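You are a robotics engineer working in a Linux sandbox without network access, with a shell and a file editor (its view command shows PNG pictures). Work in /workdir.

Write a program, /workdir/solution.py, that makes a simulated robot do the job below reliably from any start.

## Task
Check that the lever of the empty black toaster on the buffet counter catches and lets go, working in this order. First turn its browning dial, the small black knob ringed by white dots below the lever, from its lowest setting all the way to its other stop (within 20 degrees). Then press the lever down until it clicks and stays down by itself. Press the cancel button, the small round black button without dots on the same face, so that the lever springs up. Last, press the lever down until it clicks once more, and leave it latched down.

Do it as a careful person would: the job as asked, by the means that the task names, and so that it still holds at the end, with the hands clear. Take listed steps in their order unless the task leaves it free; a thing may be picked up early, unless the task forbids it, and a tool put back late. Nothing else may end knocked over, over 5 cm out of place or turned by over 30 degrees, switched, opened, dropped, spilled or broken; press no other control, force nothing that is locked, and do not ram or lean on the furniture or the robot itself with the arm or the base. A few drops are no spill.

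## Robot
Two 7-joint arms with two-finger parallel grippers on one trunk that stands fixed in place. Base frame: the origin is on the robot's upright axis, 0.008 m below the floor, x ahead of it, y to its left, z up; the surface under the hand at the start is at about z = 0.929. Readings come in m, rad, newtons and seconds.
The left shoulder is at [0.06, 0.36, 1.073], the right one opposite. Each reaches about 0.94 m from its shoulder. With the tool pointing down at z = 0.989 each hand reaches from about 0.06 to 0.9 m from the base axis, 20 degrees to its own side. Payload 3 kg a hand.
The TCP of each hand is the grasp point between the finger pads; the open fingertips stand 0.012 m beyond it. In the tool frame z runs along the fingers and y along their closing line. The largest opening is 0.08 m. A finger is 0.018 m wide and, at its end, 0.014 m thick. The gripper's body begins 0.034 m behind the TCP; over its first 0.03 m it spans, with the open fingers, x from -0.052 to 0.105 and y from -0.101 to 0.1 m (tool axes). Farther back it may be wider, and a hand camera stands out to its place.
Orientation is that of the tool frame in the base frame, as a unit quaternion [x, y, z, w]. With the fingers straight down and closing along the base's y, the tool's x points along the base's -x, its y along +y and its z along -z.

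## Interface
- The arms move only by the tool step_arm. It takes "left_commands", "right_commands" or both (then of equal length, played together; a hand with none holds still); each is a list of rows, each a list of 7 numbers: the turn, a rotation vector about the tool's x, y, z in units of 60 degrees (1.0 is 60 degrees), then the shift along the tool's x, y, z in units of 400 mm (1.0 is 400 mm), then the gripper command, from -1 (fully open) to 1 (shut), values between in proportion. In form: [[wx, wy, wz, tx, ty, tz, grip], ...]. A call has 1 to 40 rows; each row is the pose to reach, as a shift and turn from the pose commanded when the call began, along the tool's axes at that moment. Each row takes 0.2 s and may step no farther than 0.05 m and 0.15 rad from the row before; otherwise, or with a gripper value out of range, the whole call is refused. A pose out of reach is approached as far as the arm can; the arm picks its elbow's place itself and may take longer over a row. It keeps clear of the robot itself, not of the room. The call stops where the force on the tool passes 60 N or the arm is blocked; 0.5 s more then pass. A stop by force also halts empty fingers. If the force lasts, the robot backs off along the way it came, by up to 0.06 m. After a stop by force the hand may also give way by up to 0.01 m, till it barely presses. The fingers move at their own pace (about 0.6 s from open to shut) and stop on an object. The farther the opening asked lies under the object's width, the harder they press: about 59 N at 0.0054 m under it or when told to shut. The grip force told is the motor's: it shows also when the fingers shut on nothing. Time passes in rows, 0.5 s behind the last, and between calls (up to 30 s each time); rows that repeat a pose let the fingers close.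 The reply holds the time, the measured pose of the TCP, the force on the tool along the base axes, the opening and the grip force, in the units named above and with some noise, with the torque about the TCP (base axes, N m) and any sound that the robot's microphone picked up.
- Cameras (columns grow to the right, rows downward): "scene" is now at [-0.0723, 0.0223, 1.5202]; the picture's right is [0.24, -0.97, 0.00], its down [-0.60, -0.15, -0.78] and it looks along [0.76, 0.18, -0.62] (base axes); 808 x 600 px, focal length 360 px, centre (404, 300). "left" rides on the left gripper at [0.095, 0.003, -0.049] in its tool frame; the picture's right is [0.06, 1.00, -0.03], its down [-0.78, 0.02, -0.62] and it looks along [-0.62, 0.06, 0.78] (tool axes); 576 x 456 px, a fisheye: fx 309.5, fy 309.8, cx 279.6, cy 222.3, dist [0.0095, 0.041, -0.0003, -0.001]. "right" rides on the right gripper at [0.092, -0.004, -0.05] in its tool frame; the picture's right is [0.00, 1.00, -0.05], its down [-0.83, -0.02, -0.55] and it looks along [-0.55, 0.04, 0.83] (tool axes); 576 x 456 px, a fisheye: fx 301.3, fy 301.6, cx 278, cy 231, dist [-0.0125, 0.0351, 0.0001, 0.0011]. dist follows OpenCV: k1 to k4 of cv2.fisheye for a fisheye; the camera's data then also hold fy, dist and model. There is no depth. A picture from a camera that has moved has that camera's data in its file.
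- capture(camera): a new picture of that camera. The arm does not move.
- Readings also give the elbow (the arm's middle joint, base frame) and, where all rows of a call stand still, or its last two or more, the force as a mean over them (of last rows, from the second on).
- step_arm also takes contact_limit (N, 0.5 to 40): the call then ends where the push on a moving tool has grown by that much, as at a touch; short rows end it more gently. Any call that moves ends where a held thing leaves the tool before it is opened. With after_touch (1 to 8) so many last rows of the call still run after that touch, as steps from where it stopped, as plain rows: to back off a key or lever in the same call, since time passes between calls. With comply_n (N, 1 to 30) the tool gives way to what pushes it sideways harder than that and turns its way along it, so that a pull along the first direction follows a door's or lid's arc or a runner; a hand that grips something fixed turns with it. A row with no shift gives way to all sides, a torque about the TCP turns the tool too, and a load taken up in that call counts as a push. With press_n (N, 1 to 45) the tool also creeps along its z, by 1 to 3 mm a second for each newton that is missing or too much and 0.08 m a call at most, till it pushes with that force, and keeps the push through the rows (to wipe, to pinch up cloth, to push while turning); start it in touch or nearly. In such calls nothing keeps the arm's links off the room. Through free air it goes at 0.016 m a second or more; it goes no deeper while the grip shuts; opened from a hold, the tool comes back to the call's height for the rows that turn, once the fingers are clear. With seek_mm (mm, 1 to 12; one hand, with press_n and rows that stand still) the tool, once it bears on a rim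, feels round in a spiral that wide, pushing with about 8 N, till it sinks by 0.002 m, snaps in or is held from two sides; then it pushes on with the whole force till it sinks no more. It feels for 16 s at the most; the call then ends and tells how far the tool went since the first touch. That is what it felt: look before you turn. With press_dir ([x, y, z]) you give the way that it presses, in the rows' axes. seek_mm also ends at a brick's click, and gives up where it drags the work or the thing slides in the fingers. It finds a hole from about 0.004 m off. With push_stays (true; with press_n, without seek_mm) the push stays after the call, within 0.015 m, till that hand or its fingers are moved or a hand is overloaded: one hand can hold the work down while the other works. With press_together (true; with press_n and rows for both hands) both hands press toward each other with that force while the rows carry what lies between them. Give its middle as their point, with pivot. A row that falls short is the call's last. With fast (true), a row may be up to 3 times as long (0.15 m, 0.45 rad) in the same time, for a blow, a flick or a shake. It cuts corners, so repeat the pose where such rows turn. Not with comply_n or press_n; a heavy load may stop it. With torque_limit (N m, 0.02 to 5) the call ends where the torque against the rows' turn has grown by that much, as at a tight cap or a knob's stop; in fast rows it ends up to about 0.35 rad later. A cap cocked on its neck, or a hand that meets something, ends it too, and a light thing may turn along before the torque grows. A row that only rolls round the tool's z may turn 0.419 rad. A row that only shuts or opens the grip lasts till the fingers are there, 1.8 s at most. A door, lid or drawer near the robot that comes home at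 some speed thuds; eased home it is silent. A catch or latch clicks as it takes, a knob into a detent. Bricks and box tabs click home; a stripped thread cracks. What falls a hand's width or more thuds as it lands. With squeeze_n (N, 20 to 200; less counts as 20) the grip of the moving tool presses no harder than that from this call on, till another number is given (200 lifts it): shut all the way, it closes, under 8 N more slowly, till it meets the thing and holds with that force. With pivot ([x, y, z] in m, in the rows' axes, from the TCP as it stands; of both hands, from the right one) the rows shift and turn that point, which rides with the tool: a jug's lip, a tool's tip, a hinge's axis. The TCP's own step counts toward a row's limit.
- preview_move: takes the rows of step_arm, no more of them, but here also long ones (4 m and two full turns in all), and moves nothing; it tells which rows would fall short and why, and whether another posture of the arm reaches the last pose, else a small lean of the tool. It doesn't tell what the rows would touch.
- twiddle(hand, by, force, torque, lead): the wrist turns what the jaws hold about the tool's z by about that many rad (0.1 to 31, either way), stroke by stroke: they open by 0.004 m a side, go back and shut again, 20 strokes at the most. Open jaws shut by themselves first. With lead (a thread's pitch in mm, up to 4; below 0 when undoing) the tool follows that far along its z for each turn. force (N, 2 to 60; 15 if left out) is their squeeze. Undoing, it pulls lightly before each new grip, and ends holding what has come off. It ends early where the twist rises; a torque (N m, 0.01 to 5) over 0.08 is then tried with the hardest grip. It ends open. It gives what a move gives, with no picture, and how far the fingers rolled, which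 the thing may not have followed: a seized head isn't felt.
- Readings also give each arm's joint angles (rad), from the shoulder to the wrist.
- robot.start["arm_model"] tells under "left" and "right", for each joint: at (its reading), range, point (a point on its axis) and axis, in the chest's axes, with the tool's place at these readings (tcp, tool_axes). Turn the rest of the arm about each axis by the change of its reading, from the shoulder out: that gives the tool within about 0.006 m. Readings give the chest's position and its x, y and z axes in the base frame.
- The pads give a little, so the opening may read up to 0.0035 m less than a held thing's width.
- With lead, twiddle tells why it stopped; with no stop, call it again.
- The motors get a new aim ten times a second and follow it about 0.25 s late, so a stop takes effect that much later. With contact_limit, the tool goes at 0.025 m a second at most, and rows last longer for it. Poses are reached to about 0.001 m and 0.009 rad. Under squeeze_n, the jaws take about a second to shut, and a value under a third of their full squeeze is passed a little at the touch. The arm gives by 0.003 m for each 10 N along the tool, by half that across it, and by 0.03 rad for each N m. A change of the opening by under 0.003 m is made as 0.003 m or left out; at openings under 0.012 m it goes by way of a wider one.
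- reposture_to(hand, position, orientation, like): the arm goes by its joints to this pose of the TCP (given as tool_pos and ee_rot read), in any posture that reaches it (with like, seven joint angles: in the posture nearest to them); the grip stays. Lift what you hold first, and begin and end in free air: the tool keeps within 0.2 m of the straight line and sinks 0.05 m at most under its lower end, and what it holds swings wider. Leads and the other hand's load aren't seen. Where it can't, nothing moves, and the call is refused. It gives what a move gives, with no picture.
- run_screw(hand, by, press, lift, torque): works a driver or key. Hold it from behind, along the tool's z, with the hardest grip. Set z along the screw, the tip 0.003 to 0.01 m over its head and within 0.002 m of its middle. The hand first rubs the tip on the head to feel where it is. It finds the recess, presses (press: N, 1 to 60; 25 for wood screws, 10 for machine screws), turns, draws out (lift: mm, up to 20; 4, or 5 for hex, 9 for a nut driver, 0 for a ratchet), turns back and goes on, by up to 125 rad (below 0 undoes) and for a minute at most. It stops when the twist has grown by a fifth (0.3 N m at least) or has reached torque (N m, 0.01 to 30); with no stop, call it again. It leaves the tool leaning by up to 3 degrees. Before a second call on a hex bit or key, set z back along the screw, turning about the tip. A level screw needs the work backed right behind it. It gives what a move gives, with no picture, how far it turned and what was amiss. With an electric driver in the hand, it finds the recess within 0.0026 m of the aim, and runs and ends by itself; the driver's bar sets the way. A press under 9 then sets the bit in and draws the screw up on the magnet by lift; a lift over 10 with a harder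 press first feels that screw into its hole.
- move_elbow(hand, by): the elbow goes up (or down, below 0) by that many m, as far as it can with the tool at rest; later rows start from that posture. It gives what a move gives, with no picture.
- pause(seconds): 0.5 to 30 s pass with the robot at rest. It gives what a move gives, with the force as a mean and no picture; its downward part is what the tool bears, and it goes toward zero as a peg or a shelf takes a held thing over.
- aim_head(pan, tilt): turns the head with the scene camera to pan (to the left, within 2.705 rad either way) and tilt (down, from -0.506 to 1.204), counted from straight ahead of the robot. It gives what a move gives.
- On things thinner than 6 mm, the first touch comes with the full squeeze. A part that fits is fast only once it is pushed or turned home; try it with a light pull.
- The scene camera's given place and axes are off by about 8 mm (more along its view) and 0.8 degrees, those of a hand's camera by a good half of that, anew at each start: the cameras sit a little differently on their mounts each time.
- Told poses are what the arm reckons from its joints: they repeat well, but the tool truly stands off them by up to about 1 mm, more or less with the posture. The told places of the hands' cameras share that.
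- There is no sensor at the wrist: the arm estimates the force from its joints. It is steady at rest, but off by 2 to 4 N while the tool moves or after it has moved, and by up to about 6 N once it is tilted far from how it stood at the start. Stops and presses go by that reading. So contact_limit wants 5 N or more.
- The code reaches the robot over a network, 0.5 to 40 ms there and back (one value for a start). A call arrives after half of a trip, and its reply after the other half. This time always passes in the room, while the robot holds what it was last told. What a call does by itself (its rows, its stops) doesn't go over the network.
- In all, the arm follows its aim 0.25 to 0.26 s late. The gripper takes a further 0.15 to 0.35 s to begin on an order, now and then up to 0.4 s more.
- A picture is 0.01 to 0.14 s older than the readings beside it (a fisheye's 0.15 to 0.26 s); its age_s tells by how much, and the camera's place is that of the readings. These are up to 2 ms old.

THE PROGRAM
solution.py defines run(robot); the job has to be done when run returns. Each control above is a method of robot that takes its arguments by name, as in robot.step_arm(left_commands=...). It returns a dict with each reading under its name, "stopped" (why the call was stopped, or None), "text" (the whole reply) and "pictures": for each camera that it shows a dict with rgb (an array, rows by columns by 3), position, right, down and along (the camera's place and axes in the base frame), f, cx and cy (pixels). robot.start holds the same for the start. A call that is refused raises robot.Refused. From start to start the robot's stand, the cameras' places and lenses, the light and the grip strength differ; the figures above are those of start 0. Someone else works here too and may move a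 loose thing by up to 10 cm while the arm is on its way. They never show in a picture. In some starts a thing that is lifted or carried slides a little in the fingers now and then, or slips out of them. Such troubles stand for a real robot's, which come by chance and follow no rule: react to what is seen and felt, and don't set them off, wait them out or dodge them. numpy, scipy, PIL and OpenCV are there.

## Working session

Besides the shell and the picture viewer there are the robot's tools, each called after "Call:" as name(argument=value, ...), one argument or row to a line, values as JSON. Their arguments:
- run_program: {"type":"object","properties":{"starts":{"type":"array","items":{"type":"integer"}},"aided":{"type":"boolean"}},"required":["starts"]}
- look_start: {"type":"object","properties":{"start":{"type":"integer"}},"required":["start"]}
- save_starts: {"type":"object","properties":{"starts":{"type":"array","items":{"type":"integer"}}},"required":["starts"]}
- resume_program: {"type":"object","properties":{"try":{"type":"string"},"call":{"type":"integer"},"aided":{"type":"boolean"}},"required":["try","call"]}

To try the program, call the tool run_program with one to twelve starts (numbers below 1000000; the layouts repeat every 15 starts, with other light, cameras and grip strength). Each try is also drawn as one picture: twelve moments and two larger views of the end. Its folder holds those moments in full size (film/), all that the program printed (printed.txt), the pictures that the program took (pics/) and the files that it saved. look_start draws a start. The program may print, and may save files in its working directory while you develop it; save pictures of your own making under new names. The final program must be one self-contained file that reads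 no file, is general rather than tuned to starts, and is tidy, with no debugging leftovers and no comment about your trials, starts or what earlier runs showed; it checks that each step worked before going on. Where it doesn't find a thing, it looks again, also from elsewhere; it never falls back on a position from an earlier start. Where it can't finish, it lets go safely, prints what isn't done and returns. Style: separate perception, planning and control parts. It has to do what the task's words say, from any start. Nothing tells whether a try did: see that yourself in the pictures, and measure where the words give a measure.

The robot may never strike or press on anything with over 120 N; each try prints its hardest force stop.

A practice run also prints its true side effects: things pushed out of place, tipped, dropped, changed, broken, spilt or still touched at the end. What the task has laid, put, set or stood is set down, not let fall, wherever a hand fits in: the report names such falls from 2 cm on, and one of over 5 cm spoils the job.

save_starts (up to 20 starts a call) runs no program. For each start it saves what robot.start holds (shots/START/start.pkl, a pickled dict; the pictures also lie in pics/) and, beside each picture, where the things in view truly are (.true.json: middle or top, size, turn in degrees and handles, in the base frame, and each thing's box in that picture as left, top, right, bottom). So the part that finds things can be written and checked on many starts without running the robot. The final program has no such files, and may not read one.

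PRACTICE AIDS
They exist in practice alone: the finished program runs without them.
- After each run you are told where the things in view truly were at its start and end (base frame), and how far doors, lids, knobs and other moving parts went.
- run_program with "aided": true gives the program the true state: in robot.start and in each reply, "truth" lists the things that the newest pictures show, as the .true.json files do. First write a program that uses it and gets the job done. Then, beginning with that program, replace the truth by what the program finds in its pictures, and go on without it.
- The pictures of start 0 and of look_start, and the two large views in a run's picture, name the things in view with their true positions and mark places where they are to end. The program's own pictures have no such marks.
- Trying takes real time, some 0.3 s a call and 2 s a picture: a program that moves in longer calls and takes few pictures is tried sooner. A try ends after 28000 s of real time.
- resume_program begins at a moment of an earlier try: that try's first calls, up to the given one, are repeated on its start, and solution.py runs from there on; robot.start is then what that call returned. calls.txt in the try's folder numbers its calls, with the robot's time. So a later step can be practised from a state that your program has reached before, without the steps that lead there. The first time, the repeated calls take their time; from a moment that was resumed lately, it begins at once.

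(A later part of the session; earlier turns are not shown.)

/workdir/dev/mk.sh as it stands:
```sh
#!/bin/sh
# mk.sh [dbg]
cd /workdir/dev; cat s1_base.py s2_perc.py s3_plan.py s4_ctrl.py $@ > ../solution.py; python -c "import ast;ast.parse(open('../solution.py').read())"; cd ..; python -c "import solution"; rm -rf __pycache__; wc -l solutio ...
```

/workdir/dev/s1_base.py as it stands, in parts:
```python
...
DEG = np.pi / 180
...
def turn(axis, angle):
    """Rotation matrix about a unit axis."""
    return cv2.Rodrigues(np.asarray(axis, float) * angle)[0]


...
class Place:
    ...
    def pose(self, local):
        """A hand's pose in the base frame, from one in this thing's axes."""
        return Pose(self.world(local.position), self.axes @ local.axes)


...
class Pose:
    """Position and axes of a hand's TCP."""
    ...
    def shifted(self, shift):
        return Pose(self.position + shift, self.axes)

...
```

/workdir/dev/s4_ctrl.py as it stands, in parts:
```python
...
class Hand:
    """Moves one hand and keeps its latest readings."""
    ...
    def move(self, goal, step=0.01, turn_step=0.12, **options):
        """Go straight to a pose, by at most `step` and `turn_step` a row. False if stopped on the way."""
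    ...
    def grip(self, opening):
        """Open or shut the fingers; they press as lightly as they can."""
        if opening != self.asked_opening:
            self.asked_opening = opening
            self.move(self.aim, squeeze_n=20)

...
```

View /workdir/runs/015_start8/c.png

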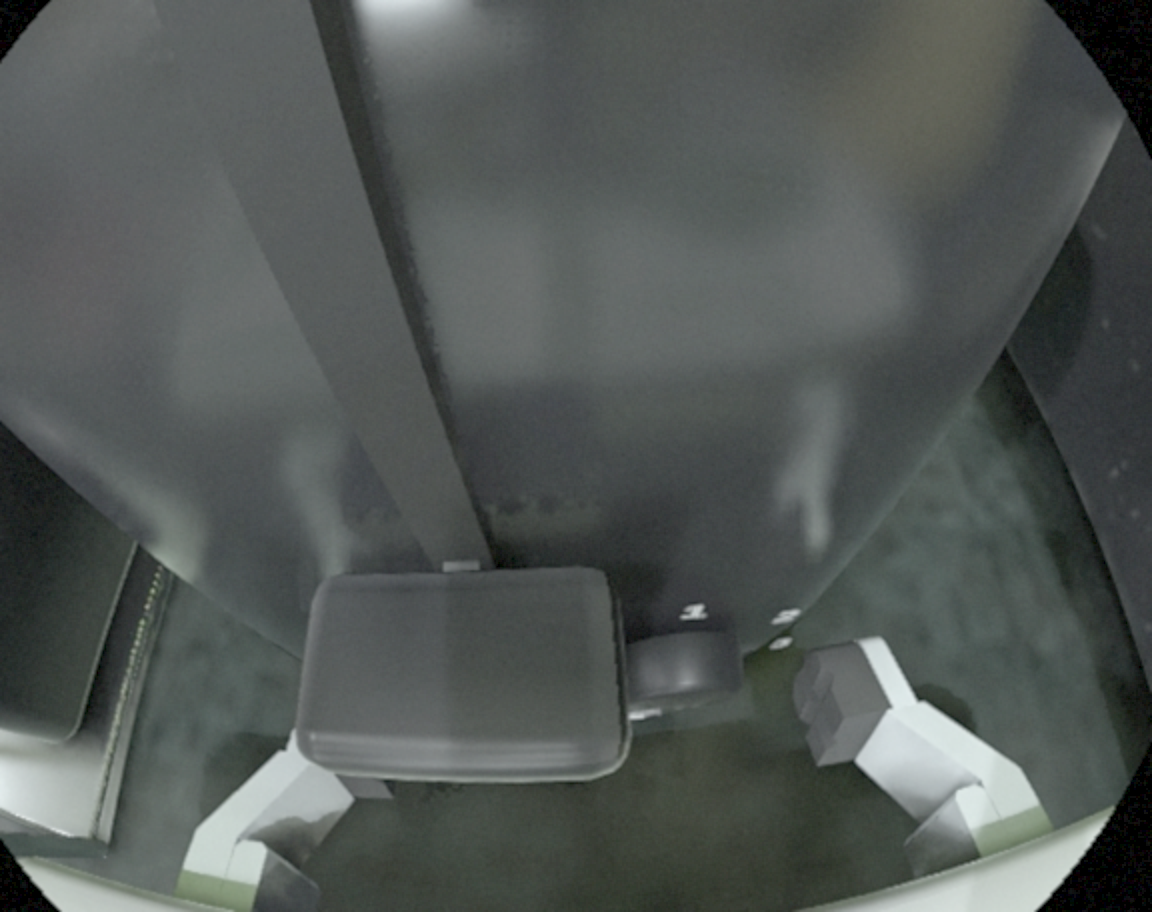

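```bash
cd /workdir; cat > dev/e1.py <<'E'

def run(robot):
    np.set_printoptions(precision=1, suppress=True)
    h = Hand(robot, 'right'); h.asked_opening = .08
    a = turn(Z, 5.8 * DEG)[:, 0]; p0 = h.aim.shifted(.003 * a)
    for d in np.arange(0, 13) * .001:
        h.move(p0.shifted(d * a - min(.6 * d, .005) * Z))
        T = {t['name']: t for t in h.reading['truth']}
        print(round(d * 1e3), (h.pose.position - p0.position) * 1e3, np.array(h.reading['right_force']), T['toaster cancel button']['now'], T['toaster cancel button']['centre'], h.heard)
        if 'pop' in h.heard: break
E
dev/mk.sh e1.py; python - <<'E'
import glob,re,sys,numpy as np
for d in sorted(glob.glob(f'/workdir/runs/01[1-4]_start*')):
    L=[l for l in open(d+'/o.txt').read().split('\n') if ' F [' in l]
    F=lambda l,k='F':np.array(re.search(k+r' \[(.*?)\]',l).group(1).split(),float)
    print(d[14:],'lever',[round(F(l)[2]-F(L[i-1])[2],1) for i,l in enumerate(L) if "limit': 40" in l],'lead',[round(np.hypot(*F(l)[:2])) for l in L if "limit': 20" in l][:4])
E
```

```text
1127 solution.py
011_start0 lever [] lead [6, 7, 6, 6]
011_start13 lever [] lead [7, 8, 7, 7]
011_start7 lever [] lead []
012_start0 lever [np.float64(9.9), np.float64(9.8)] lead [7, 7, 8, 7]
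012_start10 lever [] lead []
012_start11 lever [np.float64(4.9), np.float64(5.5)] lead [6, 6, 7, 5]
012_start13 lever [np.float64(6.0), np.float64(11.2)] lead [8, 6, 7, 7]
012_start14 lever [np.float64(5.4), np.float64(7.9)] lead [4, 1, 6, 4]
012_start5 lever [] lead []
013_start10 lever [np.float64(8.0)] lead [8, 7, 9, 9]
013_start5 lever [np.float64(8.1), np.float64(7.1)] lead [6, 4, 3, 3]
014_start1 lever [np.float64(8.4), np.float64(7.0)] lead []
014_start10 lever [np.float64(4.7), np.float64(6.4)] lead [6, 4, 5, 5]
014_start12 lever [np.float64(7.3), np.float64(7.6)] lead [10, 11, 11, 12]
014_start2 lever [np.float64(5.8), np.float64(4.0)] lead [3, 5, 4, 6]
014_start3 lever [np.float64(10.6), np.float64(6.9)] lead [14, 16, 15, 16]
014_start4 lever [np.float64(6.4), np.float64(6.4)] lead []
014_start6 lever [np.float64(7.0), np.float64(4.2)] lead [1, 3, 3, 2]
014_start8 lever [np.float64(5.9), np.float64(4.2)] lead [6, 6, 7, 7]
014_start9 lever [np.float64(8.5), np.float64(6.2)] lead [9, 8, 5, 8]
```

Call:
resume_program(
  try="014_start8",
  call=120,
  aided=true,
)

```text
start 8: the program ran to its end; ended at 221 s after 14 calls; force stops 0; side effects: toaster cancel is still touched; picture: runs/016_start8/film.png
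truly, at the start (base frame, m): toaster browning dial middle [0.654, -0.066, 0.963], turned to 0.0 degrees (shut 0.0, open 250.0); toaster lever middle [0.751, -0.007, 1.051], slid to -0.0 (shut 0.0, open 0.076); toaster cancel button middle [0.641, -0.007, 0.963], slid to -0.0 (shut 0.0, open 0.002); tea caddy middle [0.683, 0.214, 0.987], turned -86.0 degrees; wire tea rack middle [0.683, 0.214, 1.04], turned -86.0 degrees; microwave door middle [0.588, -0.356, 1.078], turned to 0.0 degrees (shut 0.0, open 100.0); tea sachet middle [0.641, 0.244, 0.94], turned -86.0 degrees; tea sachet middle [0.644, 0.177, 0.94], turned -87.0 degrees; breakfast plate middle [0.797, -0.278, 1.247], turned -56.0 degrees; breakfast plate middle [0.798, -0.279, 1.241], turned -62.0 degrees; breakfast plate middle [0.797, -0.279, 1.234], turned -60.0 degrees; breakfast plate middle [0.797, -0.279, 1.228], turned -56.0 degrees; butter bin middle [0.833, 0.517, 1.185], turned -2.0 degrees; tea sachet middle [0.722, 0.25, 0.94], turned -86.0 degrees; tea sachet middle [0.726, 0.183, 0.94], turned -87.0 degrees; jam portion middle [0.604, 0.444, 0.953], turned -2.0 degrees
truly, at the end (base frame, m): toaster browning dial middle [0.638, -0.02, 0.963], turned to 250.0 degrees (shut 0.0, open 250.0); toaster lever middle [0.744, 0.019, 0.976], slid to 0.0754 (shut 0.0, open 0.076); toaster cancel button middle [0.637, 0.04, 0.963], slid to 0.0 (shut 0.0, open 0.002); toaster middle [0.775, 0.022, 1.02], turned -85.0 degrees; tea sachet middle [0.644, 0.177, 0.94], turned -87.0 degrees; tea sachet middle [0.726, 0.183, 0.94], turned -87.0 degrees; stirrer drawer middle [0.608, 0.107, 0.762], slid to 0.0 (shut 0.0, open 0.38); tea caddy middle [0.683, 0.214, 0.987], turned -86.0 degrees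; wire tea rack middle [0.683, 0.214, 1.04], turned -86.0 degrees; tea sachet middle [0.641, 0.244, 0.94], turned -86.0 degrees; tea sachet middle [0.722, 0.25, 0.94], turned -86.0 degrees; microwave door middle [0.588, -0.356, 1.078], turned to 0.0 degrees (shut 0.0, open 100.0); microwave turntable middle [0.768, -0.369, 0.973], turned to 0.0 degrees (shut 0.0, open 90.0); breakfast plate middle [0.797, -0.279, 1.228], turned -56.0 degrees; breakfast plate middle [0.797, -0.279, 1.234], turned -60.0 degrees; breakfast plate middle [0.798, -0.279, 1.241], turned -62.0 degrees
truly, parts that move: toaster browning dial turns from 0 (shut) to 250 (open) degrees: 0 at the start, 0 to 250 on the way, 250 at the end; toaster lever slides from 0 (shut) to 76 (open) mm: -0 at the start, -0 to 75.4 on the way, 75.4 at the end; toaster cancel button slides from 0 (shut) to 2 (open) mm: -0 at the start, -0 to 0.1 on the way, 0 at the end; microwave door turns from 0 (shut) to 100 (open) degrees: 0 at the start, 0 to 0 on the way, 0 at the end; microwave time dial turns from 0 (shut) to 330 (open) degrees: 0 at the start, 0 to 0 on the way, 0 at the end; microwave turntable turns from 0 (shut) to 90 (open) degrees: 0 at the start, 0 to 0 on the way, 0 at the end; stirrer drawer slides from 0 (shut) to 380 (open) mm: 0 at the start, 0 to 0 on the way, 0 at the end
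0 [-0.4  0.2  0.4] [-0.9  0.8 -0.4] -0.0 [0.629, 0.037, 0.963] 
1 [ 0.2  0.4 -0.7] [-2.   0.7 -0.3] -0.0 [0.629, 0.037, 0.963] 
2 [ 0.3  0.6 -1.5] [-4.5 -0.1  0.4] -0.0 [0.629, 0.037, 0.963] 
3 [ 0.5  1.4 -1.6] [-4.9 -0.3  0.4] -0.0 [0.629, 0.037, 0.963] 
4 [ 0.6  1.3 -3. ] [-6.8 -0.6  0.1] 0.0 [0.629, 0.037, 0.963] 
5 [ 1.8  1.4 -3.1] [-7.9 -1.2  0.3] 0.0 [0.63, 0.038, 0.963] 
6 [ 2.9  1.7 -4.5] [-7.7 -0.9  0.6] 0.0 [0.631, 0.038, 0.963] 
7 [ 3.8  1.8 -4.9] [-8.6 -1.1  0.1] 0.0 [0.632, 0.038, 0.963] 
8 [ 4.9  2.  -5.3] [-8.7 -1.  -0.3] 0.0 [0.633, 0.039, 0.963] 
9 [ 5.7  2.2 -5.7] [-8.4 -1.1 -0.1] 0.0 [0.634, 0.039, 0.963] 
10 [ 6.6  2.2 -6. ] [-8.2 -0.9 -0.2] 0.0 [0.635, 0.04, 0.963] 
11 [ 7.4  2.4 -5.5] [-8.2 -0.8  0. ] 0.0001 [0.636, 0.04, 0.963] 
12 [ 8.1  2.4 -5.8] [-8.  -0.9 -0.2] 0.0 [0.637, 0.04, 0.963]
```

```bash
cd /workdir; cat > dev/e1.py <<'E'

def run(robot):
    np.set_printoptions(precision=1, suppress=True)
    h = Hand(robot, 'right'); h.asked_opening = .08
    l = Hand(robot, 'left'); l.grip(0)
    top = np.array([.78, .022, 1.117])
    A = turn(Z, -30 * DEG) @ turn(Y, -25 * DEG) @ l.aim.axes
    for p in ([.5, .4, 1.42], [.7, .15, 1.35], top + .02 * Z):
        l.move(Pose(np.array(p), A), step=.04); print(l.pose.position * 1e3, l.reading['stopped'])
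    l.move(Pose(top - .01 * Z, A), contact_limit=25); print(l.pose.position * 1e3, l.reading['left_force'], l.reading['stopped'])
    l.move(l.aim.shifted(-.004 * Z)); print(l.pose.position * 1e3, l.reading['left_force'], l.reading['stopped'])
    a = turn(Z, 5.8 * DEG)[:, 0]; p0 = h.aim.shifted(.003 * a)
    for d in np.arange(0, 16) * .001:
        h.move(p0.shifted(d * a))
        T = {t['name']: t for t in h.reading['truth']}
        print(round(d * 1e3), (h.pose.position - p0.position) * 1e3, np.array(h.reading['right_force']), h.reading['left_force'], T['toaster cancel button']['now'], T['toaster cancel button']['centre'], h.heard)
        if 'pop' in h.heard: break
E
dev/mk.sh e1.py
```

```text
1134 solution.py
```

Call:
resume_program(
  try="014_start8",
  call=120,
  aided=true,
)

```text
start 8: the program ran to its end; ended at 234 s after 17 calls; force stops 0; side effects: toaster is still touched; toaster cancel is still touched; picture: runs/017_start8/film.png
truly, at the start (base frame, m): toaster browning dial middle [0.654, -0.066, 0.963], turned to 0.0 degrees (shut 0.0, open 250.0); toaster lever middle [0.751, -0.007, 1.051], slid to -0.0 (shut 0.0, open 0.076); toaster cancel button middle [0.641, -0.007, 0.963], slid to -0.0 (shut 0.0, open 0.002); tea caddy middle [0.683, 0.214, 0.987], turned -86.0 degrees; wire tea rack middle [0.683, 0.214, 1.04], turned -86.0 degrees; microwave door middle [0.588, -0.356, 1.078], turned to 0.0 degrees (shut 0.0, open 100.0); tea sachet middle [0.641, 0.244, 0.94], turned -86.0 degrees; tea sachet middle [0.644, 0.177, 0.94], turned -87.0 degrees; breakfast plate middle [0.797, -0.278, 1.247], turned -56.0 degrees; breakfast plate middle [0.798, -0.279, 1.241], turned -62.0 degrees; breakfast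 plate middle [0.797, -0.279, 1.234], turned -60.0 degrees; breakfast plate middle [0.797, -0.279, 1.228], turned -56.0 degrees; butter bin middle [0.833, 0.517, 1.185], turned -2.0 degrees; tea sachet middle [0.722, 0.25, 0.94], turned -86.0 degrees; tea sachet middle [0.726, 0.183, 0.94], turned -87.0 degrees; jam portion middle [0.604, 0.444, 0.953], turned -2.0 degrees
truly, at the end (base frame, m): toaster browning dial middle [0.633, -0.022, 0.963], turned to 250.0 degrees (shut 0.0, open 250.0); toaster lever middle [0.739, 0.018, 1.051], slid to -0.0 (shut 0.0, open 0.076); toaster cancel button middle [0.631, 0.038, 0.963], slid to 0.0005 (shut 0.0, open 0.002); toaster middle [0.77, 0.021, 1.02], turned -84.0 degrees; tea sachet middle [0.726, 0.183, 0.94], turned -87.0 degrees; tea caddy middle [0.683, 0.214, 0.987], turned -86.0 degrees; stirrer drawer middle [0.608, 0.107, 0.762], slid to 0.0 (shut 0.0, open 0.38); wire tea rack middle [0.683, 0.214, 1.04], turned -86.0 degrees; tea sachet middle [0.722, 0.25, 0.94], turned -86.0 degrees; breakfast plate middle [0.797, -0.279, 1.228], turned -56.0 degrees; breakfast plate middle [0.797, -0.279, 1.234], turned -60.0 degrees; breakfast plate middle [0.798, -0.279, 1.241], turned -62.0 degrees; breakfast plate middle [0.797, -0.278, 1.247], turned -56.0 degrees; microwave door middle [0.588, -0.356, 1.078], turned to 0.0 degrees (shut 0.0, open 100.0); microwave turntable middle [0.768, -0.369, 0.973], turned to 0.0 degrees (shut 0.0, open 90.0)
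truly, parts that move: toaster browning dial turns from 0 (shut) to 250 (open) degrees: 0 at the start, 0 to 250 on the way, 250 at the end; toaster lever slides from 0 (shut) to 76 (open) mm: -0 at the start, -0 to 75.4 on the way, -0 at the end; toaster cancel button slides from 0 (shut) to 2 (open) mm: -0 at the start, -0 to 0.5 on the way, 0.5 at the end; microwave door turns from 0 (shut) to 100 (open) degrees: 0 at the start, 0 to 0 on the way, 0 at the end; stirrer drawer slides from 0 (shut) to 380 (open) mm: 0 at the start, 0 to 0 on the way, 0 at the end; microwave turntable turns from 0 (shut) to 90 (open) degrees: 0 at the start, 0 to 0 on the way, 0 at the end
[ 499.3  401.2 1420.2] None
[ 699.6  150.7 1350.1] None
[ 780.    22.8 1136.5] None
[ 780.2   23.6 1129.4] [-0.3, 2.9, 2.7] stopped in row 4 (left hand): the force on the tool changed by as much as was asked; the commanded pose now lies on the row's line, as far along as the tool got
[ 780.1   23.6 1129.4] [0.2, 1.5, 8.0] None
0 [-0.5  0.2  0.2] [-0.5  0.6  1. ] [-0.4, 1.9, 8.6] -0.0 [0.629, 0.037, 0.963] 
1 [0.1 0.2 0.3] [-1.4  0.5  0.7] [0.0, 1.8, 8.4] -0.0 [0.629, 0.037, 0.963] 
2 [0.3 0.3 0.4] [-3.   0.4  0.7] [0.3, 1.8, 8.4] -0.0 [0.629, 0.037, 0.963] 
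3 [0.5 0.7 0.6] [-5.  -0.1  0.5] [0.4, 1.8, 8.2] -0.0 [0.629, 0.037, 0.963] 
4 [0.5 1.3 0.2] [-7.1 -0.1  0.5] [0.5, 1.7, 8.3] 0.0 [0.629, 0.037, 0.963] 
5 [0.8 1.5 0.1] [-8.7 -0.2  0.5] [0.7, 1.6, 8.2] 0.0002 [0.629, 0.037, 0.963] 
6 [1.  1.8 0.1] [-9.1 -0.4  0.7] [0.9, 1.6, 8.2] 0.0003 [0.629, 0.037, 0.963] 
7 [ 1.3  2.5 -0.4] [-10.7  -0.8   0.8] [1.0, 1.7, 8.1] 0.0005 [0.63, 0.037, 0.963] 
8 [ 3.   2.2 -0.6] [-10.5  -0.4   1.3] [1.3, 1.8, 8.0] 0.0005 [0.631, 0.038, 0.963] pop
```

```bash
cd /workdir; cat > dev/e1.py <<'E'

def run(robot):
    np.set_printoptions(precision=1, suppress=True)
    h = Hand(robot, 'right'); h.asked_opening = .08
    A = turn(Z, 5.8 * DEG); a = A[:, 0]; p0 = h.aim.shifted(.0035 * a)
    for d in np.arange(2, 16, 2) * .001:
        h.move(p0.shifted((d - .045) * a))
        h.move(p0.shifted(d * a), step=.05)
        T = {t['name']: t for t in h.reading['truth']}
        moved = (h.pose.position - p0.position) @ A
        print(round(d * 1e3), moved * 1e3, np.array(h.reading['right_force']), T['toaster cancel button']['now'], T['toaster cancel button']['centre'], h.heard, h.reading['t'])
        if 'pop' in h.heard: break
        p0 = p0.shifted(moved[0] * a)
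E
dev/mk.sh e1.py
```

```text
1130 solution.py
```

Call:
resume_program(
  try="014_start8",
  call=120,
  aided=true,
)

```text
start 8: the program ran to its end; ended at 216 s after 5 calls; force stops 0; side effects: toaster cancel is still touched; picture: runs/018_start8/film.png
truly, at the start (base frame, m): toaster browning dial middle [0.654, -0.066, 0.963], turned to 0.0 degrees (shut 0.0, open 250.0); toaster lever middle [0.751, -0.007, 1.051], slid to -0.0 (shut 0.0, open 0.076); toaster cancel button middle [0.641, -0.007, 0.963], slid to -0.0 (shut 0.0, open 0.002); tea caddy middle [0.683, 0.214, 0.987], turned -86.0 degrees; wire tea rack middle [0.683, 0.214, 1.04], turned -86.0 degrees; microwave door middle [0.588, -0.356, 1.078], turned to 0.0 degrees (shut 0.0, open 100.0); tea sachet middle [0.641, 0.244, 0.94], turned -86.0 degrees; tea sachet middle [0.644, 0.177, 0.94], turned -87.0 degrees; breakfast plate middle [0.797, -0.278, 1.247], turned -56.0 degrees; breakfast plate middle [0.798, -0.279, 1.241], turned -62.0 degrees; breakfast plate middle [0.797, -0.279, 1.234], turned -60.0 degrees; breakfast plate middle [0.797, -0.279, 1.228], turned -56.0 degrees; butter bin middle [0.833, 0.517, 1.185], turned -2.0 degrees; tea sachet middle [0.722, 0.25, 0.94], turned -86.0 degrees; tea sachet middle [0.726, 0.183, 0.94], turned -87.0 degrees; jam portion middle [0.604, 0.444, 0.953], turned -2.0 degrees
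truly, at the end (base frame, m): toaster browning dial middle [0.633, -0.022, 0.963], turned to 250.0 degrees (shut 0.0, open 250.0); toaster lever middle [0.739, 0.018, 1.051], slid to -0.0 (shut 0.0, open 0.076); toaster middle [0.77, 0.021, 1.02], turned -84.0 degrees; tea sachet middle [0.726, 0.183, 0.94], turned -87.0 degrees; tea caddy middle [0.683, 0.214, 0.987], turned -86.0 degrees; stirrer drawer middle [0.608, 0.107, 0.762], slid to 0.0 (shut 0.0, open 0.38); wire tea rack middle [0.683, 0.214, 1.04], turned -86.0 degrees; tea sachet middle [0.722, 0.25, 0.94], turned -86.0 degrees; microwave door middle [0.588, -0.356, 1.078], turned to 0.0 degrees (shut 0.0, open 100.0); microwave turntable middle [0.768, -0.369, 0.973], turned to 0.0 degrees (shut 0.0, open 90.0); breakfast plate middle [0.797, -0.279, 1.228], turned -56.0 degrees; breakfast plate middle [0.797, -0.279, 1.234], turned -60.0 degrees; breakfast plate middle [0.798, -0.279, 1.241], turned -62.0 degrees; breakfast plate middle [0.797, -0.278, 1.247], turned -56.0 degrees
truly, parts that move: toaster browning dial turns from 0 (shut) to 250 (open) degrees: 0 at the start, 0 to 250 on the way, 250 at the end; toaster lever slides from 0 (shut) to 76 (open) mm: -0 at the start, -0 to 75.4 on the way, -0 at the end; toaster cancel button slides from 0 (shut) to 2 (open) mm: -0 at the start, -0 to -0 on the way, -0 at the end; microwave door turns from 0 (shut) to 100 (open) degrees: 0 at the start, 0 to 0 on the way, 0 at the end; stirrer drawer slides from 0 (shut) to 380 (open) mm: 0 at the start, 0 to 0 on the way, 0 at the end; microwave turntable turns from 0 (shut) to 90 (open) degrees: 0 at the start, 0 to 0 on the way, 0 at the end
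2 [0.2 0.8 1.2] [-4.6 -0.9  1.7] -0.0 [0.63, 0.037, 0.963]  213.9
4 [1.2 1.7 0.2] [-5.5 -1.4  1. ] -0.0 [0.631, 0.038, 0.963] click, pop 216.1
```

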